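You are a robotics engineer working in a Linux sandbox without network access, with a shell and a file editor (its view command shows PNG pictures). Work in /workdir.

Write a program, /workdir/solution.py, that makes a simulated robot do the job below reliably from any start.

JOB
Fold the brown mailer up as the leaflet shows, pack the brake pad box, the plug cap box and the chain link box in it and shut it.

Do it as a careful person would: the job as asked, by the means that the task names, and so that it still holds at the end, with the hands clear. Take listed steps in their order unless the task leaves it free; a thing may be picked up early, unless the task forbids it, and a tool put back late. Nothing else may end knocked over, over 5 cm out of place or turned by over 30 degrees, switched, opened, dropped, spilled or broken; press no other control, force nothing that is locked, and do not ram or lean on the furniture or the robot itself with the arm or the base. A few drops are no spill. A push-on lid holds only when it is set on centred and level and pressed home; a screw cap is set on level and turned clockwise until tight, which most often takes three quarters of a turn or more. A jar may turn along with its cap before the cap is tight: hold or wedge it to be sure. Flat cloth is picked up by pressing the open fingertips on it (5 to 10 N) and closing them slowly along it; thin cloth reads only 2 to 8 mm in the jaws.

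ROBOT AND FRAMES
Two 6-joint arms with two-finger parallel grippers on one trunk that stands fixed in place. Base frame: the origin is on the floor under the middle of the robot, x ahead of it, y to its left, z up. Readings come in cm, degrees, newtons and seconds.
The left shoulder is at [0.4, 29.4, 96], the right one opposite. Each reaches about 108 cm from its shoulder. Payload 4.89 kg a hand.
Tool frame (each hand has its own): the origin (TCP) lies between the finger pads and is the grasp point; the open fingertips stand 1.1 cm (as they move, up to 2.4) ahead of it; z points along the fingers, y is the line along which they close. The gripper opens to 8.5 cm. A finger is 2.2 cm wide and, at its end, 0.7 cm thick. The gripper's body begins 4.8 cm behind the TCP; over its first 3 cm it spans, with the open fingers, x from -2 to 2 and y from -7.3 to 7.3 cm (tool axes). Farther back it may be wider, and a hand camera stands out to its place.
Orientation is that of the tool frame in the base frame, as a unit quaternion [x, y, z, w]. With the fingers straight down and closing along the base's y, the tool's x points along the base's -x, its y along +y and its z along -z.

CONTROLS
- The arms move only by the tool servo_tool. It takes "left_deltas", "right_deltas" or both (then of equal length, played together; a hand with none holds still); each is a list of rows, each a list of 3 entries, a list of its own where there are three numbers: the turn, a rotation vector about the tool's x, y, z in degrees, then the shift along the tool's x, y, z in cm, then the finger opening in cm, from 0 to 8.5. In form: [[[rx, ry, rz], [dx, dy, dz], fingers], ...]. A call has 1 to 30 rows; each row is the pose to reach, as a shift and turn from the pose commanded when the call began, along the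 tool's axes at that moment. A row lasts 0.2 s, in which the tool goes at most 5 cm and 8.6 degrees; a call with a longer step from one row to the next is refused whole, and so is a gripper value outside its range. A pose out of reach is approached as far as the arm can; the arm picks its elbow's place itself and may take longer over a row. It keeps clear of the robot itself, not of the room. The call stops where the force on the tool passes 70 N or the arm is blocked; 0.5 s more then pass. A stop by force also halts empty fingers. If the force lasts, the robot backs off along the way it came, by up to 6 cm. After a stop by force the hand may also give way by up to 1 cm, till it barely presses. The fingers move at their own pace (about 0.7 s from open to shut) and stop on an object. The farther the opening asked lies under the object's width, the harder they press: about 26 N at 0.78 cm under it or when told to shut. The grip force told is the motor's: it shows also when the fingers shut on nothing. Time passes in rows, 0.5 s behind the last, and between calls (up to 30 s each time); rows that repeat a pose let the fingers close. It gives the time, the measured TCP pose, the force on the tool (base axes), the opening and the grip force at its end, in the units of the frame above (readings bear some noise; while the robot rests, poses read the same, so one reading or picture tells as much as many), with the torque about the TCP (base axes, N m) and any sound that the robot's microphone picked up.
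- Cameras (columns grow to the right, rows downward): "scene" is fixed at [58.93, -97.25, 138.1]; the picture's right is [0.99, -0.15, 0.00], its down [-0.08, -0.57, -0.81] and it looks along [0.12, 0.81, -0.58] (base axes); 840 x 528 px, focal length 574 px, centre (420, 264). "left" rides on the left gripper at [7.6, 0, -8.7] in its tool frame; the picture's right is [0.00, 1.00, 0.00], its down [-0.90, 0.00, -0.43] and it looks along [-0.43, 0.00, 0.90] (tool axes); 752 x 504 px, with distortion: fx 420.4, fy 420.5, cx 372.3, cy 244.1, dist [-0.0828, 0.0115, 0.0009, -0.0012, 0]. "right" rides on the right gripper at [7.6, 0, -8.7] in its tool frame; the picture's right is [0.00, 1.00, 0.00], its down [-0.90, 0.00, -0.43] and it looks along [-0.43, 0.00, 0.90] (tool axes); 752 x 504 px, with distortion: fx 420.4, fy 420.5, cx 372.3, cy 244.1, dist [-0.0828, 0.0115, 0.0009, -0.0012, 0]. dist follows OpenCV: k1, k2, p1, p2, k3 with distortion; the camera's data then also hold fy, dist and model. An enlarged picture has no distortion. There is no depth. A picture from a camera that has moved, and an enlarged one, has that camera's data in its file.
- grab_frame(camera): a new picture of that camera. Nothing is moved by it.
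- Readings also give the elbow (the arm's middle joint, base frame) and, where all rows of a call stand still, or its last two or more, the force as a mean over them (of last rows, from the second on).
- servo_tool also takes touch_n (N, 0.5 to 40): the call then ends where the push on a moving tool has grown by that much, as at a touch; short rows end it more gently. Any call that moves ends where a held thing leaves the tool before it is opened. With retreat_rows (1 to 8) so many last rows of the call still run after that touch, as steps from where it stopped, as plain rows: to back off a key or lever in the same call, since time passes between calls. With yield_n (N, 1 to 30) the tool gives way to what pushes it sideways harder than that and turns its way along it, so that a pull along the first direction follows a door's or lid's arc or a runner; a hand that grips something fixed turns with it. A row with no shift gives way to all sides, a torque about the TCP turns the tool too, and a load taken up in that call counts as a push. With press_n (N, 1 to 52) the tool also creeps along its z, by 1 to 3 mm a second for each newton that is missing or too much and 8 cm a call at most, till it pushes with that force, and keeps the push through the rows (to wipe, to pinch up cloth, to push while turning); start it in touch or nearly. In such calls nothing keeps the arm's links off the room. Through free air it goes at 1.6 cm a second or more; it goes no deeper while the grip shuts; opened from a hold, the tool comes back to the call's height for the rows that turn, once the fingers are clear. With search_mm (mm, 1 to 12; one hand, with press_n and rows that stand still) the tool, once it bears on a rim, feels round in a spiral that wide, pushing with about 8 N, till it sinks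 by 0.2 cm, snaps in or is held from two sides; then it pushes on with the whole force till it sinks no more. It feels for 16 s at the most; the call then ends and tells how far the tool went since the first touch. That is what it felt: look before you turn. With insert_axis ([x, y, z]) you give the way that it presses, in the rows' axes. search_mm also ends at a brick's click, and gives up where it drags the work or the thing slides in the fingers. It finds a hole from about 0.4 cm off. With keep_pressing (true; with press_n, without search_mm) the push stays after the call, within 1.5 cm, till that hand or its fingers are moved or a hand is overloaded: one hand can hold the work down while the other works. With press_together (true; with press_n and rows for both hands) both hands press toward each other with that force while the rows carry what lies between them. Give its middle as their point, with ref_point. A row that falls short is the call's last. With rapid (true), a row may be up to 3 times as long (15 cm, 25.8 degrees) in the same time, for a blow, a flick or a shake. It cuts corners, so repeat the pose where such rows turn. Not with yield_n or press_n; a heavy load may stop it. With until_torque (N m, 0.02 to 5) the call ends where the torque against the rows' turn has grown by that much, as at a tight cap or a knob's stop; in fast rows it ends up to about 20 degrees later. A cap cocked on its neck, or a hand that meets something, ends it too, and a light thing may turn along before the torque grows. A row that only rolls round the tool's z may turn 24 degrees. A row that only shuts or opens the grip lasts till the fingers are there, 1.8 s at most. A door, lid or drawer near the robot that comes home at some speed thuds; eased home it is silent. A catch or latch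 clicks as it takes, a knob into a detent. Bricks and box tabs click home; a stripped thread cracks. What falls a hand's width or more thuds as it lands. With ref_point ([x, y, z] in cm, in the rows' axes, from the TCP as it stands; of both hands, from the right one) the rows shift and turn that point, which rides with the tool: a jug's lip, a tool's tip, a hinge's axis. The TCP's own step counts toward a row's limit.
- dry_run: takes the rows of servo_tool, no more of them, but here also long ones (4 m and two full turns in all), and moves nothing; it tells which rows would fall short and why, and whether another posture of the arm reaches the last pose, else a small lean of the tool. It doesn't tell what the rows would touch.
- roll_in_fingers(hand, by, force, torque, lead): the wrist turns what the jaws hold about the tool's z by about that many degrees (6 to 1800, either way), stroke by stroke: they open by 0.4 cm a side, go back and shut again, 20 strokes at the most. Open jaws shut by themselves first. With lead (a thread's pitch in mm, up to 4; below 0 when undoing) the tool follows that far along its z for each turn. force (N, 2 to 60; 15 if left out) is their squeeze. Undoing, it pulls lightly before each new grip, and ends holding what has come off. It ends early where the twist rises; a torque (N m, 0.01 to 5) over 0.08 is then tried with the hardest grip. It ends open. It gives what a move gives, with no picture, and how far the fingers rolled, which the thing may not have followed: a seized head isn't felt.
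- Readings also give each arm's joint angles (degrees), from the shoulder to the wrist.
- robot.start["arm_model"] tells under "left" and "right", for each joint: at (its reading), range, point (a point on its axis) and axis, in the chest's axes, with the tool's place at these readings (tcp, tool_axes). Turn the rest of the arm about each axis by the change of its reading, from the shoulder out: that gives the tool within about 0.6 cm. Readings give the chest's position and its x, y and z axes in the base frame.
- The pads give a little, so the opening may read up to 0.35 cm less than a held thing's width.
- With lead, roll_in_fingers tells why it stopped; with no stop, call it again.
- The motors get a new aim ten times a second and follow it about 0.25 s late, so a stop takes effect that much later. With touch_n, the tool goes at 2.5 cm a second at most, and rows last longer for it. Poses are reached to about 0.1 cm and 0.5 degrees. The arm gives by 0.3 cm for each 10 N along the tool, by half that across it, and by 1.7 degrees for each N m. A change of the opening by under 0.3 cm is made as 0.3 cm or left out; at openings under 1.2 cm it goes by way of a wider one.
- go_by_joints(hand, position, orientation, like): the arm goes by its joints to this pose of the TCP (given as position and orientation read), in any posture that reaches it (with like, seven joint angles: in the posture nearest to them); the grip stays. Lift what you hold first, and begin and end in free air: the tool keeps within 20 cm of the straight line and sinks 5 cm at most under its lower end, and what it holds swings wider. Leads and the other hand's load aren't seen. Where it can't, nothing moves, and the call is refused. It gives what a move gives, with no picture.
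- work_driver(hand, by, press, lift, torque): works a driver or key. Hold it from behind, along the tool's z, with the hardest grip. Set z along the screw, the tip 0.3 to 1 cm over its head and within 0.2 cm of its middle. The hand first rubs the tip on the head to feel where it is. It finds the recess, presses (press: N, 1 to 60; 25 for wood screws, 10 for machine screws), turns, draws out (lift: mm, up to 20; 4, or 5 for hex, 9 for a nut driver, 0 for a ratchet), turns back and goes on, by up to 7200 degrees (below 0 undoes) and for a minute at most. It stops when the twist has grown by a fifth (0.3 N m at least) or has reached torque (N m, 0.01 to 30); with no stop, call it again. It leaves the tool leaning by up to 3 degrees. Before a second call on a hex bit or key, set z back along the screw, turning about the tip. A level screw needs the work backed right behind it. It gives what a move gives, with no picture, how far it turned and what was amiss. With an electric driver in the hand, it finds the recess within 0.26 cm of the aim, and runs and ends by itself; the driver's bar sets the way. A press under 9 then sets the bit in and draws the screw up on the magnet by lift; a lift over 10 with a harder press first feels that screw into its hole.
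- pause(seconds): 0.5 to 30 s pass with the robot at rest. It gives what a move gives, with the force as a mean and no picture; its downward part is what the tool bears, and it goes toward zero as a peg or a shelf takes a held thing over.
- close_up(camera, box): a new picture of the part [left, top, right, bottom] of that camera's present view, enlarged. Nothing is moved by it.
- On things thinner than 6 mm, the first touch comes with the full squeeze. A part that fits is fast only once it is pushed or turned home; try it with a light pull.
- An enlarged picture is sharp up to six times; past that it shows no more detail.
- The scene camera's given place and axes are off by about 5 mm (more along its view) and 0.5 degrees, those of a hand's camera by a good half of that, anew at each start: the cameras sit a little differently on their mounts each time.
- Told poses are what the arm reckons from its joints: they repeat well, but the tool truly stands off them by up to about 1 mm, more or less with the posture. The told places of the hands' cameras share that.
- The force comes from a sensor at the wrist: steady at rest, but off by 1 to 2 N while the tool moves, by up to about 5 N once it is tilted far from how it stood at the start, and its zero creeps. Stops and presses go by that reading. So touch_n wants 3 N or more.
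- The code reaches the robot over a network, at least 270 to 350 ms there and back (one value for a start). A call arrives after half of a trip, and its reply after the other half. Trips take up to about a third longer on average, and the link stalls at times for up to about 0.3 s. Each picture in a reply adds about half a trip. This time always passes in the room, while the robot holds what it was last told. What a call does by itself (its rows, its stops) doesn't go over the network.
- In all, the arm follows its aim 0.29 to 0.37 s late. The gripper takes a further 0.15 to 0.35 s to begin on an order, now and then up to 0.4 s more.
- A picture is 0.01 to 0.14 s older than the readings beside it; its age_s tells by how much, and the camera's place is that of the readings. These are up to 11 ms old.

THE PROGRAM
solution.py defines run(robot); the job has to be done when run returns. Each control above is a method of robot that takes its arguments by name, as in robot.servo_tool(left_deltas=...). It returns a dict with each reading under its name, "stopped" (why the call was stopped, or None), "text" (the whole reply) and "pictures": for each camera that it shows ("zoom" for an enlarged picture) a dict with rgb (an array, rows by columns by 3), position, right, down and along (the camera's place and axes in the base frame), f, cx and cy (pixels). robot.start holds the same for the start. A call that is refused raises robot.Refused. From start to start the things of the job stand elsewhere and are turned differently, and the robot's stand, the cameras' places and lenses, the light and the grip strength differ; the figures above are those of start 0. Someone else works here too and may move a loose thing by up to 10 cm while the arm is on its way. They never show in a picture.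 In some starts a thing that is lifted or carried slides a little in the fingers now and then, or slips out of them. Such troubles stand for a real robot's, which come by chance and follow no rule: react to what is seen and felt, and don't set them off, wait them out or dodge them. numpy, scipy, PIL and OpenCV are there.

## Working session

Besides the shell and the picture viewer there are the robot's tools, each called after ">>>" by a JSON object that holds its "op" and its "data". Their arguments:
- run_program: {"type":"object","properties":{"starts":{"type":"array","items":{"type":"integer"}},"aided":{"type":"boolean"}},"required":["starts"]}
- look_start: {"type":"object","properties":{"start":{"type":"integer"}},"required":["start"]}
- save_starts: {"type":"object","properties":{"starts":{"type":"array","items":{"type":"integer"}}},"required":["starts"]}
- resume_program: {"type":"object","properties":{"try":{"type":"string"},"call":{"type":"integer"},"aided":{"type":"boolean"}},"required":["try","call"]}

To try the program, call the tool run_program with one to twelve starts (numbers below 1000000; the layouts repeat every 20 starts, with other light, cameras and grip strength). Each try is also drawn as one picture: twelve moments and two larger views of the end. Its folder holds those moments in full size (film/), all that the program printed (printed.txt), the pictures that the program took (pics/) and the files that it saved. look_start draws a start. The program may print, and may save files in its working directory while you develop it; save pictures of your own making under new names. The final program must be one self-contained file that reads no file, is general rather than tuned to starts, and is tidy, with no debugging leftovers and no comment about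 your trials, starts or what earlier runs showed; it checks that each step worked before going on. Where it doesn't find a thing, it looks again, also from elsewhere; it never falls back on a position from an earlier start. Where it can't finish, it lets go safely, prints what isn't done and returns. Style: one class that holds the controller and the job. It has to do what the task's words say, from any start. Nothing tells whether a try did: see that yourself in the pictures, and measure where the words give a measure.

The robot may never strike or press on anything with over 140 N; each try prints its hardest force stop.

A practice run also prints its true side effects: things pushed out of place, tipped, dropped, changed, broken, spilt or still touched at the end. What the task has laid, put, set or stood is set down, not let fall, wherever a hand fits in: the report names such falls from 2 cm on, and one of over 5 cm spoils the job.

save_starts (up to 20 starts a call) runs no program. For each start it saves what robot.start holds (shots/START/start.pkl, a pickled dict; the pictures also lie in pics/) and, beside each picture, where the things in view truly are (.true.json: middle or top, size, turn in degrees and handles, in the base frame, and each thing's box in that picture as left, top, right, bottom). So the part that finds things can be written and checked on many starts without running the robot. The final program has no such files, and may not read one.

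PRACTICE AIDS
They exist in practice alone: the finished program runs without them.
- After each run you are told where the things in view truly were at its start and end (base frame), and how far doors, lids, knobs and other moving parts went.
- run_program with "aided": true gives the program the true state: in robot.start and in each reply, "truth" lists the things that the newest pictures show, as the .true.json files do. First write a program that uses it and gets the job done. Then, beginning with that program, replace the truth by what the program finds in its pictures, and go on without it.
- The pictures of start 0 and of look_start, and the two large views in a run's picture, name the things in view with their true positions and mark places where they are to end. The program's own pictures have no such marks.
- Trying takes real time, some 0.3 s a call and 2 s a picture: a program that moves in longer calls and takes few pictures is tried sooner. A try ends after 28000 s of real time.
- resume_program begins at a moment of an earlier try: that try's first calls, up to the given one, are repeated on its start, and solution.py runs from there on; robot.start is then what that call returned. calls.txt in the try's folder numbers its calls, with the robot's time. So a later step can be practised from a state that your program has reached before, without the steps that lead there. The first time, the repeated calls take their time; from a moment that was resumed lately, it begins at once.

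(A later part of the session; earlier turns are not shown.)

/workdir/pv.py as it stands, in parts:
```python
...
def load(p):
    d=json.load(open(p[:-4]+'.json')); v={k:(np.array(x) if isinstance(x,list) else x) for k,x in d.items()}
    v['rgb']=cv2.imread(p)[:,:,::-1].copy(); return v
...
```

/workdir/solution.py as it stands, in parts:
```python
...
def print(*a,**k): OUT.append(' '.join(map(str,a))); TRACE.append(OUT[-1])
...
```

>>> {"op": "run_program", "data": {"starts": [103,130,129,111,112,113,114,115,116,117,138,119], "aided": true}}

```text
start 103: the program ran to its end; ended at 670 s after 234 calls; force stops 0; side effects: none; picture: runs/043_start103/film.png
truly, at the start (base frame, cm): brown mailer middle [74.2, -2.4, 74.1], turned -96.0 degrees; brake pad box middle [87.7, 17.4, 74.8], turned 177.0 degrees; brown mailer inside top [74.6, -2.4, 74.3], turned -96.0 degrees; plug cap box middle [69.0, -43.1, 74.8], turned 94.0 degrees; chain link box middle [88.5, -26.1, 74.8], turned 97.0 degrees; brown mailer left front ear middle [66.7, 10.0, 74.1], turned to -0.0 degrees (shut 90.0, open 0.0); brown mailer front wall middle [65.4, -1.4, 74.1], turned to 0.0 degrees (shut 90.0, open 0.0); brown mailer right inner wall middle [72.1, -22.0, 74.1], turned to 0.0 degrees (shut 90.0, open 0.0); brown mailer left outer wall middle [75.5, 10.1, 74.1], turned to -0.0 degrees (shut 90.0, open 0.0); brown mailer left wall top middle [75.9, 13.7, 74.1], turned to 0.0 degrees (shut 90.0, open 0.0); brown mailer left inner wall middle [76.3, 17.2, 74.1], turned to 0.0 degrees (shut 90.0, open 0.0); brown mailer right front ear middle [64.3, -12.9, 74.1], turned to -0.0 degrees (shut 90.0, open 0.0); brown mailer right wall top middle [72.5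, -18.5, 74.1], turned to 0.0 degrees (shut 90.0, open 0.0); brown mailer right outer wall middle [72.9, -14.9, 74.1], turned to -0.0 degrees (shut 90.0, open 0.0); brown mailer left back ear middle [84.1, 8.1, 74.1], turned to 0.0 degrees (shut 90.0, open 0.0); brown mailer right back ear middle [81.7, -14.8, 74.1], turned to 0.0 degrees (shut 90.0, open 0.0)
truly, at the end (base frame, cm): brown mailer middle [66.0, -0.1, 74.1], turned -89.0 degrees; brake pad box middle [66.3, 2.0, 75.1], turned 180.0 degrees; brown mailer inside top [66.4, -0.1, 74.3], turned -89.0 degrees; plug cap box middle [66.1, -3.1, 75.1], turned -180.0 degrees; chain link box middle [66.2, 2.0, 76.8], turned 180.0 degrees; brown mailer right wall top middle [66.2, -9.1, 80.7], turned to 81.6 degrees (shut 90.0, open 0.0); brown mailer left wall top middle [65.9, 8.9, 80.7], turned to 80.1 degrees (shut 90.0, open 0.0); brown mailer right outer wall middle [66.2, -9.4, 77.4], turned to 89.6 degrees (shut 90.0, open 0.0); brown mailer left outer wall middle [65.9, 9.3, 77.4], turned to 89.7 degrees (shut 90.0, open 0.0); brown mailer right inner wall middle [66.2, -8.7, 77.6], turned to 97.7 degrees (shut 90.0, open 0.0)
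truly, parts that move: brown mailer left front ear turns from 90 (shut) to 0 (open) degrees: -0 at the start, -62 to 168 on the way, 89.5 at the end; brown mailer front wall turns from 90 (shut) to 0 (open) degrees: 0 at the start, 0 to 156.6 on the way, 89.2 at the end; brown mailer right inner wall turns from 90 (shut) to 0 (open) degrees: 0 at the start, 0 to 108.1 on the way, 97.7 at the end; brown mailer left outer wall turns from 90 (shut) to 0 (open) degrees: -0 at the start, -0 to 90.4 on the way, 89.7 at the end; brown mailer left wall top turns from 90 (shut) to 0 (open) degrees: 0 at the start, -0.5 to 92.5 on the way, 80.1 at the end; brown mailer left inner wall turns from 90 (shut) to 0 (open) degrees: 0 at the start, 0 to 109.5 on the way, 99.2 at the end; brown mailer right front ear turns from 90 (shut) to 0 (open) degrees: -0 at the start, -62 to 167.8 on the way, 89.5 at the end; brown mailer right wall top turns from 90 (shut) to 0 (open) degrees: 0 at the start, 0 to 99.3 on the way, 81.6 at the end

start 130: the program ran to its end; ended at 688 s after 251 calls; force stops 0; side effects: none; picture: runs/043_start130/film.png
truly, at the start (base frame, cm): brown mailer middle [73.4, -7.2, 74.1], turned -109.0 degrees; brake pad box middle [85.8, 28.5, 74.8], turned 21.0 degrees; brown mailer inside top [73.8, -7.3, 74.3], turned -109.0 degrees; plug cap box middle [77.4, -32.8, 74.8], turned -32.0 degrees; chain link box middle [86.6, -28.6, 74.8], turned 155.0 degrees; brown mailer left front ear middle [68.7, 6.5, 74.1], turned to -0.0 degrees (shut 90.0, open 0.0); brown mailer front wall middle [65.0, -4.4, 74.1], turned to 0.0 degrees (shut 90.0, open 0.0); brown mailer right inner wall middle [67.1, -25.9, 74.1], turned to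 0.0 degrees (shut 90.0, open 0.0); brown mailer right wall top middle [68.2, -22.5, 74.1], turned to 0.0 degrees (shut 90.0, open 0.0); brown mailer left outer wall middle [77.4, 4.8, 74.1], turned to -0.0 degrees (shut 90.0, open 0.0); brown mailer left wall top middle [78.5, 8.2, 74.1], turned to 0.0 degrees (shut 90.0, open 0.0); brown mailer left inner wall middle [79.7, 11.5, 74.1], turned to 0.0 degrees (shut 90.0, open 0.0); brown mailer right back ear middle [78.0, -20.9, 74.1], turned to 0.0 degrees (shut 90.0, open 0.0); brown mailer right outer wall middle [69.4, -19.1, 74.1], turned to -0.0 degrees (shut 90.0, open 0.0); brown mailer right front ear middle [61.4, -15.3, 74.1], turned to -0.0 degrees (shut 90.0, open 0.0); brown mailer right lid wing middle [86.7, -22.9, 74.1], turned to 0.0 degrees (shut 90.0, open 0.0)
truly, at the end (base frame, cm): brown mailer middle [65.8, -0.1, 74.1], turned -89.0 degrees; brake pad box middle [65.9, 2.4, 75.1], turned 1.0 degrees; brown mailer inside top [66.2, -0.1, 74.3], turned -89.0 degrees; plug cap box middle [65.8, -3.3, 75.1], turned 0.0 degrees; chain link box middle [65.8, 2.0, 76.8], turned -180.0 degrees; brown mailer right wall top middle [65.9, -9.1, 80.7], turned to 80.9 degrees (shut 90.0, open 0.0); brown mailer left wall top middle [65.7, 8.9, 80.7], turned to 82.5 degrees (shut 90.0, open 0.0); brown mailer right outer wall middle [65.9, -9.5, 77.4], turned to 89.6 degrees (shut 90.0, open 0.0); brown mailer left outer wall middle [65.7, 9.2, 77.4], turned to 89.6 degrees (shut 90.0, open 0.0); brown mailer right inner wall middle [65.9, -8.8, 77.6], turned to 98.4 degrees (shut 90.0, open 0.0); brown mailer left inner wall middle [65.7, 8.5, 77.5], turned to 96.8 degrees (shut 90.0, open 0.0);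 brown mailer right lid wing middle [66.0, -8.1, 78.2], turned to 96.4 degrees (shut 90.0, open 0.0)
truly, parts that move: brown mailer left front ear turns from 90 (shut) to 0 (open) degrees: -0 at the start, -60.3 to 164.3 on the way, 89.5 at the end; brown mailer front wall turns from 90 (shut) to 0 (open) degrees: 0 at the start, -0.8 to 156.1 on the way, 89.2 at the end; brown mailer right inner wall turns from 90 (shut) to 0 (open) degrees: 0 at the start, 0 to 110.2 on the way, 98.4 at the end; brown mailer right wall top turns from 90 (shut) to 0 (open) degrees: 0 at the start, 0 to 99.3 on the way, 80.9 at the end; brown mailer left outer wall turns from 90 (shut) to 0 (open) degrees: -0 at the start, -0 to 90.4 on the way, 89.6 at the end; brown mailer left wall top turns from 90 (shut) to 0 (open) degrees: 0 at the start, -0.8 to 98.4 on the way, 82.5 at the end; brown mailer left inner wall turns from 90 (shut) to 0 (open) degrees: 0 at the start, 0 to 111.4 on the way, 96.8 at the end; brown mailer right back ear turns from 90 (shut) to 0 (open) degrees: 0 at the start, -47 to 170.3 on the way, 89.5 at the end

start 129: the program ran to its end; ended at 677 s after 236 calls; force stops 0; side effects: none; picture: runs/043_start129/film.png
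truly, at the start (base frame, cm): brown mailer middle [72.3, -11.0, 74.1], turned -89.0 degrees; brake pad box middle [83.0, 23.7, 74.8], turned 144.0 degrees; brown mailer inside top [72.7, -11.0, 74.3], turned -89.0 degrees; plug cap box middle [99.0, -36.6, 74.8], turned 36.0 degrees; chain link box middle [69.8, -45.1, 74.8], turned 106.0 degrees; brown mailer left inner wall middle [72.2, 8.7, 74.1], turned to 0.0 degrees (shut 90.0, open 0.0); brown mailer left wall top middle [72.2, 5.2, 74.1], turned to 0.0 degrees (shut 90.0, open 0.0); brown mailer left outer wall middle [72.2, 1.6, 74.1], turned to -0.0 degrees (shut 90.0, open 0.0); brown mailer left front ear middle [63.5, 0.4, 74.1], turned to -0.0 degrees (shut 90.0, open 0.0); brown mailer left back ear middle [81.0, 0.6, 74.1], turned to 0.0 degrees (shut 90.0, open 0.0); brown mailer left lid wing middle [89.9, -0.3, 74.1], turned to 0.0 degrees (shut 90.0, open 0.0); brown mailer front wall middle [63.5, -11.1, 74.1], turned to -0.0 degrees (shut 90.0, open 0.0); brown mailer back wall middle [81.3, -10.9, 74.1], turned to -0.0 degrees (shut 90.0, open 0.0); brown mailer right front ear middle [63.7, -22.6, 74.1], turned to -0.0 degrees (shut 90.0, open 0.0); brown mailer right inner wall middle [72.5, -30.7, 74.1], turned to 0.0 degrees (shut 90.0, open 0.0); brown mailer right wall top middle [72.5, -27.2, 74.1], turned to 0.0 degrees (shut 90.0, open 0.0)
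truly, at the end (base frame, cm): brown mailer middle [70.7, 0.0, 74.1], turned -89.0 degrees; brake pad box middle [71.1, 2.5, 75.1], turned 180.0 degrees; brown mailer inside top [71.1, 0.0, 74.3], turned -89.0 degrees; plug cap box middle [71.0, -3.3, 75.1], turned 1.0 degrees; chain link box middle [70.8, 1.8, 76.8], turned -180.0 degrees; brown mailer right wall top middle [70.8, -9.1, 80.7], turned to 81.5 degrees (shut 90.0, open 0.0); brown mailer left wall top middle [70.6, 9.0, 80.7], turned to 79.4 degrees (shut 90.0, open 0.0)
truly, parts that move: brown mailer left inner wall turns from 90 (shut) to 0 (open) degrees: 0 at the start, 0 to 110.7 on the way, 99.8 at the end; brown mailer left wall top turns from 90 (shut) to 0 (open) degrees: 0 at the start, -0.7 to 87.7 on the way, 79.4 at the end; brown mailer left outer wall turns from 90 (shut) to 0 (open) degrees: -0 at the start, -0 to 90.5 on the way, 89.7 at the end; brown mailer left front ear turns from 90 (shut) to 0 (open) degrees: -0 at the start, -62.7 to 163.2 on the way, 89.5 at the end; brown mailer left back ear turns from 90 (shut) to 0 (open) degrees: 0 at the start, -31.9 to 172 on the way, 89.5 at the end; brown mailer left lid wing turns from 90 (shut) to 0 (open) degrees: 0 at the start, 0 to 172 on the way, 103.2 at the end; brown mailer front wall turns from 90 (shut) to 0 (open) degrees: -0 at the start, -0.1 to 156.7 on the way, 89.2 at the end; brown mailer back wall turns from 90 (shut) to 0 (open) degrees: -0 at the start, -0.5 to 150.7 on the way, 91.2 at the end

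start 111: the program ran to its end; ended at 681 s after 240 calls; force stops 0; side effects: none; picture: runs/043_start111/film.png
truly, at the start (base frame, cm): brown mailer middle [80.5, 16.2, 74.1], turned -172.0 degrees; brake pad box middle [80.5, 36.4, 74.8], turned 16.0 degrees; brown mailer inside top [80.6, 15.8, 74.3], turned -172.0 degrees; plug cap box middle [64.8, -14.5, 74.8], turned -91.0 degrees; chain link box middle [90.0, -25.4, 74.8], turned -92.0 degrees; brown mailer right lid wing middle [72.3, -2.7, 74.1], turned to 0.0 degrees (shut 90.0, open 0.0); brown mailer right front ear middle [68.0, 23.3, 74.1], turned to -0.0 degrees (shut 90.0, open 0.0); brown mailer tuck flap middle [83.9, -9.6, 74.1], turned to -0.0 degrees (shut 90.0, open 0.0); brown mailer lid middle [82.8, -1.3, 74.1], turned to -0.0 degrees (shut 90.0, open 0.0); brown mailer right back ear middle [70.3, 6.0, 74.1], turned to 0.0 degrees (shut 90.0, open 0.0); brown mailer front wall middle [79.3, 25.0, 74.1], turned to 0.0 degrees (shut 90.0, open 0.0); brown mailer right wall top middle [64.5, 14.0, 74.1], turned to 0.0 degrees (shut 90.0, open 0.0); brown mailer right outer wall middle [68.0, 14.5, 74.1], turned to -0.0 degrees (shut 90.0, open 0.0); brown mailer right inner wall middle [61.0, 13.6, 74.1], turned to 0.0 degrees (shut 90.0, open 0.0); brown mailer back wall middle [81.7, 7.3, 74.1], turned to -0.0 degrees (shut 90.0, open 0.0); brown mailer left lid wing middle [93.4, 0.1, 74.1], turned to 0.0 degrees (shut 90.0, open 0.0)
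truly, at the end (base frame, cm): brown mailer middle [65.8, 0.0, 74.1], turned -90.0 degrees; brake pad box middle [65.7, 2.5, 75.1], turned 1.0 degrees; brown mailer inside top [66.2, 0.0, 74.3], turned -90.0 degrees; plug cap box middle [65.9, -3.2, 75.1], turned -180.0 degrees; chain link box middle [65.9, 2.0, 76.8], turned -180.0 degrees; brown mailer left wall top middle [65.8, 9.0, 80.7], turned to 79.8 degrees (shut 90.0, open 0.0); brown mailer right wall top middle [65.8, -9.1, 80.7], turned to 81.6 degrees (shut 90.0, open 0.0); brown mailer left outer wall middle [65.8, 9.3, 77.4], turned to 89.7 degrees (shut 90.0, open 0.0); brown mailer right outer wall middle [65.8, -9.4, 77.4], turned to 89.6 degrees (shut 90.0, open 0.0); brown mailer left inner wall middle [65.8, 8.6, 77.6], turned to 99.5 degrees (shut 90.0, open 0.0); brown mailer right inner wall middle [65.8, -8.7, 77.6], turned to 97.7 degrees (shut 90.0, open 0.0)
truly, parts that move: brown mailer right lid wing turns from 90 (shut) to 0 (open) degrees: 0 at the start, 0 to 172 on the way, 96.8 at the end; brown mailer right front ear turns from 90 (shut) to 0 (open) degrees: -0 at the start, -62.1 to 167 on the way, 89.5 at the end; brown mailer tuck flap turns from 90 (shut) to 0 (open) degrees: -0 at the start, -0 to 112.6 on the way, 90.1 at the end; brown mailer lid turns from 90 (shut) to 0 (open) degrees: -0 at the start, -1 to 89.5 on the way, 89.5 at the end; brown mailer right back ear turns from 90 (shut) to 0 (open) degrees: 0 at the start, -32.6 to 172 on the way, 89.5 at the end; brown mailer front wall turns from 90 (shut) to 0 (open) degrees: 0 at the start, 0 to 156.6 on the way, 89.2 at the end; brown mailer right wall top turns from 90 (shut) to 0 (open) degrees: 0 at the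 start, 0 to 99.4 on the way, 81.6 at the end; brown mailer right outer wall turns from 90 (shut) to 0 (open) degrees: -0 at the start, -0 to 90.3 on the way, 89.6 at the end

start 112: the program ran to its end; ended at 655 s after 239 calls; force stops 0; side effects: none; picture: runs/043_start112/film.png
truly, at the start (base frame, cm): brown mailer middle [75.5, 3.9, 74.1], turned -70.0 degrees; brake pad box middle [71.3, 46.9, 74.8], turned 102.0 degrees; brown mailer inside top [75.9, 4.0, 74.3], turned -70.0 degrees; plug cap box middle [77.9, -25.6, 74.8], turned 86.0 degrees; chain link box middle [70.6, -17.8, 74.8], turned -137.0 degrees; brown mailer right front ear middle [71.1, -9.9, 74.1], turned to -0.0 degrees (shut 90.0, open 0.0); brown mailer left inner wall middle [68.9, 22.5, 74.1], turned to 0.0 degrees (shut 90.0, open 0.0); brown mailer front wall middle [67.2, 0.9, 74.1], turned to 0.0 degrees (shut 90.0, open 0.0); brown mailer left wall top middle [70.1, 19.1, 74.1], turned to 0.0 degrees (shut 90.0, open 0.0); brown mailer right wall top middle [81.0, -11.4, 74.1], turned to 0.0 degrees (shut 90.0, open 0.0); brown mailer right inner wall middle [82.1, -14.7, 74.1], turned to 0.0 degrees (shut 90.0, open 0.0); brown mailer right outer wall middle [79.8, -8.0, 74.1], turned to -0.0 degrees (shut 90.0, open 0.0); brown mailer left outer wall middle [71.3, 15.8, 74.1], turned to -0.0 degrees (shut 90.0, open 0.0); brown mailer left back ear middle [79.9, 17.7, 74.1], turned to 0.0 degrees (shut 90.0, open 0.0); brown mailer left lid wing middle [88.6, 19.8, 74.1], turned to 0.0 degrees (shut 90.0, open 0.0); brown mailer left front ear middle [63.4, 11.8, 74.1], turned to -0.0 degrees (shut 90.0, open 0.0)
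truly, at the end (base frame, cm): brown mailer middle [70.9, -0.1, 74.1], turned -89.0 degrees; brake pad box middle [71.2, 2.0, 75.1], turned -179.0 degrees; brown mailer inside top [71.3, -0.1, 74.3], turned -89.0 degrees; plug cap box middle [71.5, -3.1, 75.1], turned 1.0 degrees; chain link box middle [71.5, 2.0, 76.8], turned -180.0 degrees; brown mailer right wall top middle [71.0, -9.1, 80.7], turned to 81.4 degrees (shut 90.0, open 0.0); brown mailer left wall top middle [70.8, 8.9, 80.7], turned to 79.8 degrees (shut 90.0, open 0.0)
truly, parts that move: brown mailer right front ear turns from 90 (shut) to 0 (open) degrees: -0 at the start, -62.8 to 168.9 on the way, 89.5 at the end; brown mailer left inner wall turns from 90 (shut) to 0 (open) degrees: 0 at the start, 0 to 110.4 on the way, 99.5 at the end; brown mailer front wall turns from 90 (shut) to 0 (open) degrees: 0 at the start, -0.1 to 156.9 on the way, 89.2 at the end; brown mailer left wall top turns from 90 (shut) to 0 (open) degrees: 0 at the start, -0.5 to 87.3 on the way, 79.8 at the end; brown mailer right wall top turns from 90 (shut) to 0 (open) degrees: 0 at the start, 0 to 99.2 on the way, 81.4 at the end; brown mailer right inner wall turns from 90 (shut) to 0 (open) degrees: 0 at the start, 0 to 108.1 on the way, 97.8 at the end; brown mailer right outer wall turns from 90 (shut) to 0 (open) degrees: -0 at the start, -0 to 90.2 on the way, 89.6 at the end; brown mailer left outer wall turns from 90 (shut) to 0 (open) degrees: -0 at the start, -0 to 90.4 on the way, 89.7 at the end

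start 113: the program ran to its end; ended at 692 s after 238 calls; force stops 0; side effects: none; picture: runs/043_start113/film.png
truly, at the start (base frame, cm): brown mailer middle [75.4, -5.5, 74.1], turned -106.0 degrees; brake pad box middle [70.0, 30.5, 74.8], turned -88.0 degrees; brown mailer inside top [75.7, -5.6, 74.3], turned -106.0 degrees; plug cap box middle [97.9, -25.9, 74.8], turned 173.0 degrees; chain link box middle [74.1, -37.7, 74.8], turned -121.0 degrees; brown mailer right inner wall middle [69.9, -24.4, 74.1], turned to 0.0 degrees (shut 90.0, open 0.0); brown mailer right front ear middle [63.7, -14.1, 74.1], turned to -0.0 degrees (shut 90.0, open 0.0); brown mailer right wall top middle [70.9, -21.0, 74.1], turned to 0.0 degrees (shut 90.0, open 0.0); brown mailer left front ear middle [70.1, 8.0, 74.1], turned to -0.0 degrees (shut 90.0, open 0.0); brown mailer right outer wall middle [71.8, -17.6, 74.1], turned to -0.0 degrees (shut 90.0, open 0.0); brown mailer left inner wall middle [80.8, 13.4, 74.1], turned to 0.0 degrees (shut 90.0, open 0.0); brown mailer left wall top middle [79.9, 10.1, 74.1], turned to 0.0 degrees (shut 90.0, open 0.0); brown mailer left outer wall middle [78.9, 6.6, 74.1], turned to -0.0 degrees (shut 90.0, open 0.0); brown mailer front wall middle [66.8, -3.0, 74.1], turned to 0.0 degrees (shut 90.0, open 0.0); brown mailer right back ear middle [80.6, -19.0, 74.1], turned to 0.0 degrees (shut 90.0, open 0.0); brown mailer left back ear middle [87.0, 3.1, 74.1], turned to 0.0 degrees (shut 90.0, open 0.0)
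truly, at the end (base frame, cm): brown mailer middle [66.0, 0.0, 74.1], turned -89.0 degrees; brake pad box middle [66.3, 2.6, 75.1], turned 0.0 degrees; brown mailer inside top [66.4, 0.0, 74.3], turned -89.0 degrees; plug cap box middle [65.8, -3.2, 75.1], turned -179.0 degrees; chain link box middle [65.8, 2.0, 76.8], turned -179.0 degrees; brown mailer left wall top middle [65.8, 9.0, 80.7], turned to 82.0 degrees (shut 90.0, open 0.0); brown mailer right wall top middle [66.1, -9.0, 80.7], turned to 80.7 degrees (shut 90.0, open 0.0); brown mailer left outer wall middle [65.8, 9.3, 77.4], turned to 89.6 degrees (shut 90.0, open 0.0); brown mailer right outer wall middle [66.1, -9.4, 77.4], turned to 89.6 degrees (shut 90.0, open 0.0); brown mailer left inner wall middle [65.9, 8.6, 77.5], turned to 97.3 degrees (shut 90.0, open 0.0)
truly, parts that move: brown mailer right inner wall turns from 90 (shut) to 0 (open) degrees: 0 at the start, 0 to 109.4 on the way, 98.5 at the end; brown mailer right front ear turns from 90 (shut) to 0 (open) degrees: -0 at the start, -62 to 168.5 on the way, 89.5 at the end; brown mailer right wall top turns from 90 (shut) to 0 (open) degrees: 0 at the start, 0 to 99.3 on the way, 80.7 at the end; brown mailer left front ear turns from 90 (shut) to 0 (open) degrees: -0 at the start, -62 to 167.4 on the way, 89.5 at the end; brown mailer right outer wall turns from 90 (shut) to 0 (open) degrees: -0 at the start, -0 to 90.2 on the way, 89.6 at the end; brown mailer left inner wall turns from 90 (shut) to 0 (open) degrees: 0 at the start, 0 to 109.9 on the way, 97.3 at the end; brown mailer left wall top turns from 90 (shut) to 0 (open) degrees: 0 at the start, -0.5 to 98.5 on the way, 82 at the end; brown mailer left outer wall turns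 from 90 (shut) to 0 (open) degrees: -0 at the start, -0 to 90.4 on the way, 89.6 at the end

start 114: the program ran to its end; ended at 624 s after 229 calls; force stops 0; side effects: none; picture: runs/043_start114/film.png
truly, at the start (base frame, cm): brown mailer middle [74.4, -1.9, 74.1], turned -53.0 degrees; brake pad box middle [69.3, 32.4, 74.8], turned 121.0 degrees; brown mailer inside top [74.7, -1.6, 74.3], turned -53.0 degrees; plug cap box middle [93.4, -28.3, 74.8], turned -41.0 degrees; chain link box middle [73.7, -36.7, 74.8], turned 24.0 degrees; brown mailer left back ear middle [74.5, 12.6, 74.1], turned to 0.0 degrees (shut 90.0, open 0.0); brown mailer left lid wing middle [82.1, 17.2, 74.1], turned to 0.0 degrees (shut 90.0, open 0.0); brown mailer left inner wall middle [62.5, 13.9, 74.1], turned to 0.0 degrees (shut 90.0, open 0.0); brown mailer left wall top middle [64.7, 11.1, 74.1], turned to 0.0 degrees (shut 90.0, open 0.0); brown mailer left outer wall middle [66.8, 8.2, 74.1], turned to -0.0 degrees (shut 90.0, open 0.0); brown mailer back wall middle [81.5, 3.5, 74.1], turned to -0.0 degrees (shut 90.0, open 0.0); brown mailer lid middle [88.5, 8.8, 74.1], turned to -0.0 degrees (shut 90.0, open 0.0); brown mailer left front ear middle [60.5, 2.1, 74.1], turned to -0.0 degrees (shut 90.0, open 0.0); brown mailer tuck flap middle [95.2, 13.8, 74.1], turned to -0.0 degrees (shut 90.0, open 0.0); brown mailer front wall middle [67.3, -7.2, 74.1], turned to 0.0 degrees (shut 90.0, open 0.0); brown mailer right lid wing middle [94.9, 0.3, 74.1], turned to 0.0 degrees (shut 90.0, open 0.0)
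truly, at the end (base frame, cm): brown mailer middle [65.6, -0.1, 74.1], turned -90.0 degrees; brake pad box middle [65.8, 1.9, 75.1], turned 180.0 degrees; brown mailer inside top [66.0, -0.1, 74.3], turned -90.0 degrees; plug cap box middle [66.0, -3.3, 75.1], turned -1.0 degrees; chain link box middle [66.1, 1.8, 76.8], turned 0.0 degrees; brown mailer right wall top middle [65.6, -9.2, 80.7], turned to 81.7 degrees (shut 90.0, open 0.0); brown mailer left wall top middle [65.5, 8.9, 80.7], turned to 80.7 degrees (shut 90.0, open 0.0); brown mailer right outer wall middle [65.6, -9.5, 77.4], turned to 89.6 degrees (shut 90.0, open 0.0); brown mailer left outer wall middle [65.5, 9.2, 77.4], turned to 89.6 degrees (shut 90.0, open 0.0); brown mailer right inner wall middle [65.6, -8.8, 77.6], turned to 97.6 degrees (shut 90.0, open 0.0); brown mailer right lid wing middle [65.7, -8.1, 78.2], turned to 95.8 degrees (shut 90.0, open 0.0)
truly, parts that move: brown mailer left back ear turns from 90 (shut) to 0 (open) degrees: 0 at the start, -33.2 to 172 on the way, 89.5 at the end; brown mailer left lid wing turns from 90 (shut) to 0 (open) degrees: 0 at the start, 0 to 172 on the way, 103.2 at the end; brown mailer left inner wall turns from 90 (shut) to 0 (open) degrees: 0 at the start, 0 to 109 on the way, 98.6 at the end; brown mailer left wall top turns from 90 (shut) to 0 (open) degrees: 0 at the start, -0.6 to 92.4 on the way, 80.7 at the end; brown mailer left outer wall turns from 90 (shut) to 0 (open) degrees: -0 at the start, -0 to 90.3 on the way, 89.6 at the end; brown mailer back wall turns from 90 (shut) to 0 (open) degrees: -0 at the start, -0.5 to 151.2 on the way, 91.2 at the end; brown mailer lid turns from 90 (shut) to 0 (open) degrees: -0 at the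 start, -0.7 to 89.5 on the way, 89.5 at the end; brown mailer left front ear turns from 90 (shut) to 0 (open) degrees: -0 at the start, -60.3 to 167.7 on the way, 89.5 at the end

start 115: the program ran to its end; ended at 709 s after 251 calls; force stops 0; side effects: none; picture: runs/043_start115/film.png
truly, at the start (base frame, cm): brown mailer middle [77.0, -9.4, 74.1], turned -69.0 degrees; brake pad box middle [77.4, 28.2, 74.8], turned -102.0 degrees; brown mailer inside top [77.4, -9.2, 74.3], turned -69.0 degrees; plug cap box middle [63.3, -29.0, 74.8], turned 37.0 degrees; chain link box middle [78.4, -40.0, 74.8], turned -162.0 degrees; brown mailer left front ear middle [64.8, -1.7, 74.1], turned to -0.0 degrees (shut 90.0, open 0.0); brown mailer left inner wall middle [70.1, 9.1, 74.1], turned to 0.0 degrees (shut 90.0, open 0.0); brown mailer left wall top middle [71.3, 5.8, 74.1], turned to 0.0 degrees (shut 90.0, open 0.0); brown mailer left outer wall middle [72.6, 2.4, 74.1], turned to -0.0 degrees (shut 90.0, open 0.0); brown mailer right front ear middle [72.8, -23.2, 74.1], turned to -0.0 degrees (shut 90.0, open 0.0); brown mailer right inner wall middle [83.9, -27.8, 74.1], turned to 0.0 degrees (shut 90.0, open 0.0); brown mailer right wall top middle [82.7, -24.5, 74.1], turned to 0.0 degrees (shut 90.0, open 0.0); brown mailer front wall middle [68.7, -12.5, 74.1], turned to 0.0 degrees (shut 90.0, open 0.0); brown mailer right outer wall middle [81.4, -21.2, 74.1], turned to -0.0 degrees (shut 90.0, open 0.0); brown mailer left back ear middle [81.2, 4.5, 74.1], turned to 0.0 degrees (shut 90.0, open 0.0); brown mailer right back ear middle [89.2, -17.1, 74.1], turned to 0.0 degrees (shut 90.0, open 0.0)
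truly, at the end (base frame, cm): brown mailer middle [66.1, 0.0, 74.1], turned -89.0 degrees; brake pad box middle [66.2, 2.5, 75.1], turned -179.0 degrees; brown mailer inside top [66.5, 0.0, 74.3], turned -89.0 degrees; plug cap box middle [66.5, -3.3, 75.1], turned 0.0 degrees; chain link box middle [66.4, 1.7, 76.8], turned -180.0 degrees; brown mailer right wall top middle [66.2, -9.0, 80.7], turned to 81.0 degrees (shut 90.0, open 0.0); brown mailer left wall top middle [66.0, 9.0, 80.7], turned to 80.6 degrees (shut 90.0, open 0.0); brown mailer right outer wall middle [66.2, -9.4, 77.4], turned to 89.6 degrees (shut 90.0, open 0.0); brown mailer left outer wall middle [66.0, 9.3, 77.4], turned to 89.6 degrees (shut 90.0, open 0.0); brown mailer right inner wall middle [66.2, -8.7, 77.6], turned to 98.3 degrees (shut 90.0, open 0.0); brown mailer left inner wall middle [66.0, 8.6, 77.6], turned to 98.7 degrees (shut 90.0, open 0.0)
truly, parts that move: brown mailer left front ear turns from 90 (shut) to 0 (open) degrees: -0 at the start, -58 to 167.1 on the way, 89.5 at the end; brown mailer left inner wall turns from 90 (shut) to 0 (open) degrees: 0 at the start, 0 to 109.5 on the way, 98.7 at the end; brown mailer left wall top turns from 90 (shut) to 0 (open) degrees: 0 at the start, -0.6 to 91.2 on the way, 80.6 at the end; brown mailer left outer wall turns from 90 (shut) to 0 (open) degrees: -0 at the start, -0 to 90.4 on the way, 89.6 at the end; brown mailer right front ear turns from 90 (shut) to 0 (open) degrees: -0 at the start, -58 to 168.7 on the way, 89.5 at the end; brown mailer right inner wall turns from 90 (shut) to 0 (open) degrees: 0 at the start, 0 to 110.6 on the way, 98.3 at the end; brown mailer right wall top turns from 90 (shut) to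 0 (open) degrees: 0 at the start, 0 to 99.3 on the way, 81 at the end; brown mailer front wall turns from 90 (shut) to 0 (open) degrees: 0 at the start, -0.1 to 155.5 on the way, 89.2 at the end

start 116: the program ran to its end; ended at 681 s after 238 calls; force stops 0; side effects: none; picture: runs/043_start116/film.png
truly, at the start (base frame, cm): brown mailer middle [78.3, -2.2, 74.1], turned -51.0 degrees; brake pad box middle [76.3, 34.8, 74.8], turned 18.0 degrees; brown mailer inside top [78.6, -1.9, 74.3], turned -51.0 degrees; plug cap box middle [70.2, -29.6, 74.8], turned -105.0 degrees; chain link box middle [83.7, -26.8, 74.8], turned -109.0 degrees; brown mailer left inner wall middle [66.0, 13.2, 74.1], turned to -0.0 degrees (shut 90.0, open 0.0); brown mailer left wall top middle [68.2, 10.5, 74.1], turned to -0.0 degrees (shut 90.0, open 0.0); brown mailer left front ear middle [64.2, 1.3, 74.1], turned to -0.0 degrees (shut 90.0, open 0.0); brown mailer left outer wall middle [70.4, 7.7, 74.1], turned to -0.0 degrees (shut 90.0, open 0.0); brown mailer left back ear middle [77.9, 12.3, 74.1], turned to 0.0 degrees (shut 90.0, open 0.0); brown mailer right front ear middle [78.6, -16.6, 74.1], turned to -0.0 degrees (shut 90.0, open 0.0); brown mailer front wall middle [71.3, -7.7, 74.1], turned to 0.0 degrees (shut 90.0, open 0.0); brown mailer left lid wing middle [85.4, 17.1, 74.1], turned to 0.0 degrees (shut 90.0, open 0.0); brown mailer right inner wall middle [90.6, -17.6, 74.1], turned to 0.0 degrees (shut 90.0, open 0.0); brown mailer right wall top middle [88.4, -14.8, 74.1], turned to 0.0 degrees (shut 90.0, open 0.0); brown mailer back wall middle [85.2, 3.4, 74.1], turned to -0.0 degrees (shut 90.0, open 0.0)
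truly, at the end (base frame, cm): brown mailer middle [70.6, 0.0, 74.1], turned -90.0 degrees; brake pad box middle [70.9, 2.3, 75.1], turned -2.0 degrees; brown mailer inside top [71.0, 0.0, 74.3], turned -90.0 degrees; plug cap box middle [70.9, -3.3, 75.1], turned 179.0 degrees; chain link box middle [70.9, 1.9, 76.8], turned 180.0 degrees; brown mailer left wall top middle [70.6, 9.0, 80.7], turned to 80.8 degrees (shut 90.0, open 0.0); brown mailer right wall top middle [70.7, -9.0, 80.7], turned to 81.2 degrees (shut 90.0, open 0.0)
truly, parts that move: brown mailer left inner wall turns from 90 (shut) to 0 (open) degrees: -0 at the start, -0 to 109.6 on the way, 98.5 at the end; brown mailer left wall top turns from 90 (shut) to 0 (open) degrees: -0 at the start, -0.6 to 90.6 on the way, 80.8 at the end; brown mailer left front ear turns from 90 (shut) to 0 (open) degrees: -0 at the start, -58.1 to 168.9 on the way, 89.5 at the end; brown mailer left outer wall turns from 90 (shut) to 0 (open) degrees: -0 at the start, -0 to 90.4 on the way, 89.6 at the end; brown mailer left back ear turns from 90 (shut) to 0 (open) degrees: 0 at the start, -32.8 to 172 on the way, 89.5 at the end; brown mailer right front ear turns from 90 (shut) to 0 (open) degrees: -0 at the start, -58.1 to 169.6 on the way, 89.5 at the end; brown mailer front wall turns from 90 (shut) to 0 (open) degrees: 0 at the start, 0 to 155.5 on the way, 89.2 at the end; brown mailer left lid wing turns from 90 (shut) to 0 (open) degrees: 0 at the start, 0 to 172 on the way, 103.2 at the end

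start 117: the program ran to its end; ended at 646 s after 225 calls; force stops 0; side effects: none; picture: runs/043_start117/film.png
truly, at the start (base frame, cm): brown mailer middle [74.2, 6.2, 74.1], turned -106.0 degrees; brake pad box middle [72.2, 40.3, 74.8], turned 125.0 degrees; brown mailer inside top [74.6, 6.0, 74.3], turned -106.0 degrees; plug cap box middle [87.8, -26.8, 74.8], turned -161.0 degrees; chain link box middle [78.8, -17.7, 74.8], turned -21.0 degrees; brown mailer left inner wall middle [79.8, 25.1, 74.1], turned to 0.0 degrees (shut 90.0, open 0.0); brown mailer left front ear middle [69.0, 19.7, 74.1], turned to -0.0 degrees (shut 90.0, open 0.0); brown mailer left wall top middle [78.8, 21.7, 74.1], turned to 0.0 degrees (shut 90.0, open 0.0); brown mailer left outer wall middle [77.8, 18.2, 74.1], turned to -0.0 degrees (shut 90.0, open 0.0); brown mailer front wall middle [65.7, 8.7, 74.1], turned to 0.0 degrees (shut 90.0, open 0.0); brown mailer left back ear middle [85.9, 14.7, 74.1], turned to 0.0 degrees (shut 90.0, open 0.0); brown mailer back wall middle [82.8, 3.6, 74.1], turned to -0.0 degrees (shut 90.0, open 0.0); brown mailer left lid wing middle [94.1, 11.4, 74.1], turned to 0.0 degrees (shut 90.0, open 0.0)
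truly, at the end (base frame, cm): brown mailer middle [66.0, -0.1, 74.1], turned -90.0 degrees; brake pad box middle [65.9, 2.5, 75.1], turned -180.0 degrees; brown mailer inside top [66.4, -0.1, 74.3], turned -90.0 degrees; plug cap box middle [66.1, -3.2, 75.1], turned 179.0 degrees; chain link box middle [66.0, 1.9, 76.8], turned -1.0 degrees; brown mailer right wall top middle [66.0, -9.1, 80.7], turned to 81.4 degrees (shut 90.0, open 0.0); brown mailer left wall top middle [65.9, 8.9, 80.7], turned to 80.8 degrees (shut 90.0, open 0.0); brown mailer right outer wall middle [66.0, -9.4, 77.4], turned to 89.6 degrees (shut 90.0, open 0.0); brown mailer left outer wall middle [65.9, 9.3, 77.4], turned to 89.6 degrees (shut 90.0, open 0.0); brown mailer right inner wall middle [66.0, -8.7, 77.6], turned to 97.9 degrees (shut 90.0, open 0.0); brown mailer left inner wall middle [65.9, 8.6, 77.6], turned to 98.5 degrees (shut 90.0, open 0.0)
truly, parts that move: brown mailer left inner wall turns from 90 (shut) to 0 (open) degrees: 0 at the start, 0 to 109.7 on the way, 98.5 at the end; brown mailer left front ear turns from 90 (shut) to 0 (open) degrees: -0 at the start, -60.6 to 168.3 on the way, 89.5 at the end; brown mailer left wall top turns from 90 (shut) to 0 (open) degrees: 0 at the start, -0.5 to 93.3 on the way, 80.8 at the end; brown mailer left outer wall turns from 90 (shut) to 0 (open) degrees: -0 at the start, -0 to 90.4 on the way, 89.6 at the end; brown mailer front wall turns from 90 (shut) to 0 (open) degrees: 0 at the start, 0 to 156.2 on the way, 89.2 at the end; brown mailer left back ear turns from 90 (shut) to 0 (open) degrees: 0 at the start, -34.2 to 172 on the way, 89.5 at the end; brown mailer back wall turns from 90 (shut) to 0 (open) degrees: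 -0 at the start, -0.6 to 151.3 on the way, 91.2 at the end; brown mailer left lid wing turns from 90 (shut) to 0 (open) degrees: 0 at the start, 0 to 172 on the way, 103.2 at the end

start 138: the program ran to its end; ended at 742 s after 259 calls; force stops 0; side effects: none; picture: runs/043_start138/film.png
truly, at the start (base frame, cm): brown mailer middle [87.6, 7.6, 74.1], turned 75.0 degrees; brake pad box middle [78.0, 35.9, 74.8], turned -62.0 degrees; brown mailer inside top [87.2, 7.7, 74.3], turned 75.0 degrees; plug cap box middle [70.9, -28.6, 74.8], turned -46.0 degrees; chain link box middle [69.2, -19.4, 74.8], turned 155.0 degrees; brown mailer right lid wing middle [73.2, 22.3, 74.1], turned to 0.0 degrees (shut 90.0, open 0.0); brown mailer tuck flap middle [62.4, 14.1, 74.1], turned to -0.0 degrees (shut 90.0, open 0.0); brown mailer right back ear middle [82.0, 20.9, 74.1], turned to 0.0 degrees (shut 90.0, open 0.0); brown mailer lid middle [70.5, 12.0, 74.1], turned to -0.0 degrees (shut 90.0, open 0.0); brown mailer back wall middle [79.0, 9.8, 74.1], turned to -0.0 degrees (shut 90.0, open 0.0); brown mailer left inner wall middle [82.7, -11.5, 74.1], turned to 0.0 degrees (shut 90.0, open 0.0); brown mailer right wall top middle [91.7, 23.2, 74.1], turned to 0.0 degrees (shut 90.0, open 0.0); brown mailer right inner wall middle [92.6, 26.6, 74.1], turned to 0.0 degrees (shut 90.0, open 0.0); brown mailer left lid wing middle [67.9, 1.7, 74.1], turned to 0.0 degrees (shut 90.0, open 0.0); brown mailer right outer wall middle [90.8, 19.8, 74.1], turned to -0.0 degrees (shut 90.0, open 0.0); brown mailer left wall top middle [83.5, -8.1, 74.1], turned to 0.0 degrees (shut 90.0, open 0.0)
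truly, at the end (base frame, cm): brown mailer middle [70.7, -0.1, 74.1], turned -89.0 degrees; brake pad box middle [70.9, 1.9, 75.1], turned 1.0 degrees; brown mailer inside top [71.1, -0.1, 74.3], turned -89.0 degrees; plug cap box middle [71.6, -3.3, 75.1], turned 1.0 degrees; chain link box middle [71.6, 1.9, 76.8], turned 180.0 degrees; brown mailer right wall top middle [70.9, -9.1, 80.7], turned to 81.2 degrees (shut 90.0, open 0.0); brown mailer left wall top middle [70.6, 8.9, 80.7], turned to 79.9 degrees (shut 90.0, open 0.0)
truly, parts that move: brown mailer right lid wing turns from 90 (shut) to 0 (open) degrees: 0 at the start, 0 to 172 on the way, 96.2 at the end; brown mailer tuck flap turns from 90 (shut) to 0 (open) degrees: -0 at the start, -0 to 112.6 on the way, 90.2 at the end; brown mailer right back ear turns from 90 (shut) to 0 (open) degrees: 0 at the start, -32.4 to 172 on the way, 89.5 at the end; brown mailer lid turns from 90 (shut) to 0 (open) degrees: -0 at the start, -1 to 89.4 on the way, 89.4 at the end; brown mailer back wall turns from 90 (shut) to 0 (open) degrees: -0 at the start, -0.5 to 150.7 on the way, 91.2 at the end; brown mailer left inner wall turns from 90 (shut) to 0 (open) degrees: 0 at the start, 0 to 103 on the way, 99.4 at the end; brown mailer right wall top turns from 90 (shut) to 0 (open) degrees: 0 at the start, 0 to 99.2 on the way, 81.2 at the end; brown mailer right inner wall turns from 90 (shut) to 0 (open) degrees: 0 at the start, 0 to 109.4 on the way, 98.1 at the end

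start 119: the program ran to its end; ended at 661 s after 229 calls; force stops 0; side effects: none; picture: runs/043_start119/film.png
truly, at the start (base frame, cm): brown mailer middle [80.7, -18.6, 74.1], turned -3.0 degrees; brake pad box middle [69.8, 32.7, 74.8], turned 65.0 degrees; brown mailer inside top [80.7, -18.2, 74.3], turned -3.0 degrees; plug cap box middle [82.6, -38.0, 74.8], turned -59.0 degrees; chain link box middle [69.3, -38.8, 74.8], turned 93.0 degrees; brown mailer left lid wing middle [71.0, -0.4, 74.1], turned to 0.0 degrees (shut 90.0, open 0.0); brown mailer tuck flap middle [82.1, 7.4, 74.1], turned to -0.0 degrees (shut 90.0, open 0.0); brown mailer lid middle [81.6, -0.9, 74.1], turned to -0.0 degrees (shut 90.0, open 0.0); brown mailer left front ear middle [68.8, -26.7, 74.1], turned to -0.0 degrees (shut 90.0, open 0.0); brown mailer left back ear middle [69.7, -9.2, 74.1], turned to 0.0 degrees (shut 90.0, open 0.0); brown mailer left inner wall middle [61.0, -17.5, 74.1], turned to 0.0 degrees (shut 90.0, open 0.0); brown mailer left wall top middle [64.5, -17.7, 74.1], turned to -0.0 degrees (shut 90.0, open 0.0); brown mailer left outer wall middle [68.1, -17.9, 74.1], turned to -0.0 degrees (shut 90.0, open 0.0); brown mailer back wall middle [81.2, -9.7, 74.1], turned to -0.0 degrees (shut 90.0, open 0.0); brown mailer front wall middle [80.2, -27.4, 74.1], turned to 0.0 degrees (shut 90.0, open 0.0); brown mailer right lid wing middle [92.2, -1.5, 74.1], turned to 0.0 degrees (shut 90.0, open 0.0)
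truly, at the end (base frame, cm): brown mailer middle [65.8, -0.1, 74.1], turned -89.0 degrees; brake pad box middle [66.3, 2.4, 75.1], turned -1.0 degrees; brown mailer inside top [66.2, -0.1, 74.3], turned -89.0 degrees; plug cap box middle [66.0, -3.3, 75.1], turned 0.0 degrees; chain link box middle [65.9, 2.0, 76.8], turned 1.0 degrees; brown mailer right wall top middle [65.9, -9.1, 80.7], turned to 81.5 degrees (shut 90.0, open 0.0); brown mailer left wall top middle [65.7, 8.9, 80.7], turned to 80.5 degrees (shut 90.0, open 0.0); brown mailer right outer wall middle [65.9, -9.4, 77.4], turned to 89.6 degrees (shut 90.0, open 0.0); brown mailer left outer wall middle [65.7, 9.3, 77.4], turned to 89.6 degrees (shut 90.0, open 0.0); brown mailer right inner wall middle [65.9, -8.7, 77.6], turned to 97.8 degrees (shut 90.0, open 0.0); brown mailer left inner wall middle [65.7, 8.5, 77.6], turned to 98.8 degrees (shut 90.0, open 0.0); brown mailer right lid wing middle [66.0, -8.0, 78.0], turned to 96.6 degrees (shut 90.0, open 0.0)
truly, parts that move: brown mailer left lid wing turns from 90 (shut) to 0 (open) degrees: 0 at the start, 0 to 172 on the way, 103.2 at the end; brown mailer tuck flap turns from 90 (shut) to 0 (open) degrees: -0 at the start, -0 to 115 on the way, 88.4 at the end; brown mailer lid turns from 90 (shut) to 0 (open) degrees: -0 at the start, -0.7 to 91.2 on the way, 91.2 at the end; brown mailer left front ear turns from 90 (shut) to 0 (open) degrees: -0 at the start, -63.9 to 168 on the way, 89.5 at the end; brown mailer left back ear turns from 90 (shut) to 0 (open) degrees: 0 at the start, -32.8 to 172 on the way, 89.5 at the end; brown mailer left inner wall turns from 90 (shut) to 0 (open) degrees: 0 at the start, 0 to 110.1 on the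 way, 98.8 at the end; brown mailer left wall top turns from 90 (shut) to 0 (open) degrees: -0 at the start, -0.6 to 89.7 on the way, 80.5 at the end; brown mailer left outer wall turns from 90 (shut) to 0 (open) degrees: -0 at the start, -0 to 90.4 on the way, 89.6 at the end
```

```bash
cd /workdir; for d in runs/043*; do echo "== ${d:5}"; grep -E "shut_lid|fold_walls|The mailer|Stopped|>>|Error|folded.* 0.0" $d/log.txt | grep -v "heard: click, click" | sed -E 's/ pose \[[^]]*\] tilt 0//; s/ +/ /g; s/; the commanded pose.*//' | cut -c1-170; done
```

```text
== 043_start103
 [fold_walls ] #116 B=84 F=89 lBE=91 lFE=88 rBE=90 rFE=88 off [-0.2 -0.2] 0.0
 [shut_lid right] #229 B=91 F=89 lI=99 lW=103 lO=90 lT=80 Lid=90 rFE=90 rW=97 rT=82 Tuck=90 off [ 0.1 -0.2] 1.0
The mailer is folded, packed and shut.
== 043_start111
 [fold_walls ] #130 B=84 F=88 lBE=91 lFE=88 rBE=91 rFE=88 off [-0.2 -0.2] 0.0
 [shut_lid right] #235 B=91 F=89 lI=100 lW=103 lO=90 lT=80 Lid=90 rFE=90 rW=97 rT=82 Tuck=90 off [ 0. -0.3] 0.0
The mailer is folded, packed and shut.
== 043_start112
 [fold_walls ] #128 B=83 F=88 lBE=91 lFE=88 rBE=89 rFE=88 off [-0.2 -0.25] 0.0
 [shut_lid right] #234 B=91 F=89 lI=100 lW=103 lO=90 lT=80 Lid=91 rFE=90 rW=96 rT=81 Tuck=88 off [0.1 0.05] 1.0
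The mailer is folded, packed and shut.
== 043_start113
 [fold_walls ] #128 B=86 F=88 lBE=91 lFE=88 rBE=90 rFE=89 off [-0.2 -0.15] 0.0
 [shut_lid right] #233 B=91 F=89 lI=97 lW=103 lO=90 lT=82 Lid=90 rFE=90 rW=97 rT=81 Tuck=90 off [ 0. -0.05] 1.0
The mailer is folded, packed and shut.
== 043_start114
 [fold_walls ] #103 B=84 F=88 lBE=91 lFE=88 rBE=90 rFE=88 off [-0.2 -0.15] 0.0
 >> 149 carry stopped in row 17 (right hand): the held thing left the tool
 [shut_lid right] #224 B=91 F=89 lI=99 lW=103 lO=90 lT=81 Lid=90 rFE=90 rW=96 rT=82 Tuck=90 off [ 0.1 -0.05] 0.0
The mailer is folded, packed and shut.
== 043_start115
 [fold_walls ] #128 B=84 F=88 lBE=92 lFE=88 rBE=89 rFE=89 off [-0.3 -0.15] 0.0
 [shut_lid right] #246 B=91 F=89 lBE=90 lI=99 lW=103 lO=90 lT=81 Lid=90 rW=96 rT=81 Tuck=90 off [ 0. -0.15] 1.0
The mailer is folded, packed and shut.
== 043_start116
 [fold_walls ] #127 B=84 F=87 lBE=91 lFE=89 rBE=90 rFE=89 off [-0.2 -0.1] 0.0
 [shut_lid right] #233 B=91 F=89 lBE=90 lI=98 lW=103 lO=90 lT=81 Lid=90 rW=97 rT=81 Tuck=90 off [ 0. -0.3] 0.0
The mailer is folded, packed and shut.
== 043_start117
 [fold_walls ] #116 B=85 F=89 lBE=91 lFE=89 rBE=91 rFE=88 off [-0.2 -0.2] 0.0
 [shut_lid right] #220 B=91 F=89 lI=98 lW=103 lO=90 lT=81 Lid=90 rFE=90 rW=96 rT=81 Tuck=90 off [ 0.1 -0.2] 0.0
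The mailer is folded, packed and shut.
== 043_start119
 [fold_walls ] #119 B=84 F=88 lBE=91 lFE=88 rBE=91 rFE=87 off [-0.2 -0.3] 0.0
 [shut_lid right] #224 B=91 F=89 lI=99 lW=103 lO=90 lT=80 Lid=91 rFE=90 rW=97 rT=82 Tuck=88 off [ 0.1 -0.1] 1.0
The mailer is folded, packed and shut.
== 043_start129
 [fold_walls ] #126 B=84 F=88 lBE=92 lFE=86 rBE=90 rFE=88 off [-0.3 -0.3] 1.0
 [shut_lid right] #231 B=91 F=89 lI=100 lW=103 lO=90 lT=79 Lid=90 rFE=90 rW=97 rT=82 Tuck=89 off [ 0. -0.1] 1.0
The mailer is folded, packed and shut.
== 043_start130
 [fold_walls ] #140 B=87 F=88 lBE=91 lFE=86 rBE=89 rFE=89 off [-0.3 -0.25] 1.0
 [shut_lid right] #246 B=91 F=89 lI=97 lW=103 lO=90 lT=82 Lid=90 rFE=90 rW=96 rT=81 Tuck=90 off [ 0.1 -0.25] 1.0
The mailer is folded, packed and shut.
== 043_start138
 [fold_walls ] #148 B=84 F=88 lBE=92 lFE=89 rBE=91 rFE=87 off [-0.3 -0.15] 0.0
 [shut_lid right] #254 B=91 F=89 lBE=90 lI=99 lW=103 lO=90 lT=80 Lid=89 rW=96 rT=81 Tuck=90 off [ 0.1 -0.25] 1.0
The mailer is folded, packed and shut.
```

```bash
cd /workdir && cp core.py core_v3.py && cp core.py solution.py && python3 - <<'E'
import json,glob,cv2,numpy as np
for f in glob.glob('shots/3/pics/*scene.true.json')+glob.glob('shots/3/*scene.true.json'):
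    T=json.load(open(f))
    for t in (T if isinstance(T,list) else T.get('things',[])):
        if 'inside' in t['name'] or t['name'] in('brown mailer','chain link box'): print(t)
a=cv2.imread(sorted(glob.glob('runs/043_start103/film/*.png'))[-1]); print(a.shape)
b=cv2.imread(sorted(glob.glob('runs/043_start103/film/*.png'))[0])
cv2.imwrite('tmp/s.png',np.hstack([cv2.resize(b[0:350,30:380],(600,600),interpolation=cv2.INTER_CUBIC),cv2.resize(a[270:470,380:580],(600,600),interpolation=cv2.INTER_CUBIC)]))
E
grep -h "mismatch" runs/043*/log.txt | awk '{print $3}' | sort -n | uniq -c | tr '\n' ' '; ls pics | head; ls start0
```

```text
{'name': 'brown mailer', 'centre': [74.2, -2.4, 74.1], 'size': [18.6, 11.3, 0.3], 'yaw': -96.0, 'tilt': 0, 'foot_top_z': [74.0, 74.3], 'box': [392, 283, 525, 417]}
{'name': 'brown mailer inside', 'top': [74.6, -2.4, 74.3], 'size': [14.2, 8.6], 'yaw': -96.0}
{'name': 'chain link box', 'centre': [88.5, -26.1, 74.8], 'size': [5.0, 4.0, 1.6], 'yaw': 97.0, 'tilt': 0, 'foot_top_z': [74.0, 75.6], 'box': [434, 182, 466, 215]}
(400, 640, 3)
     35 0.0      53 0.01      15 0.02       9 0.03       3 0.04       3 0.05       1 0.06       2 0.07 pics
```

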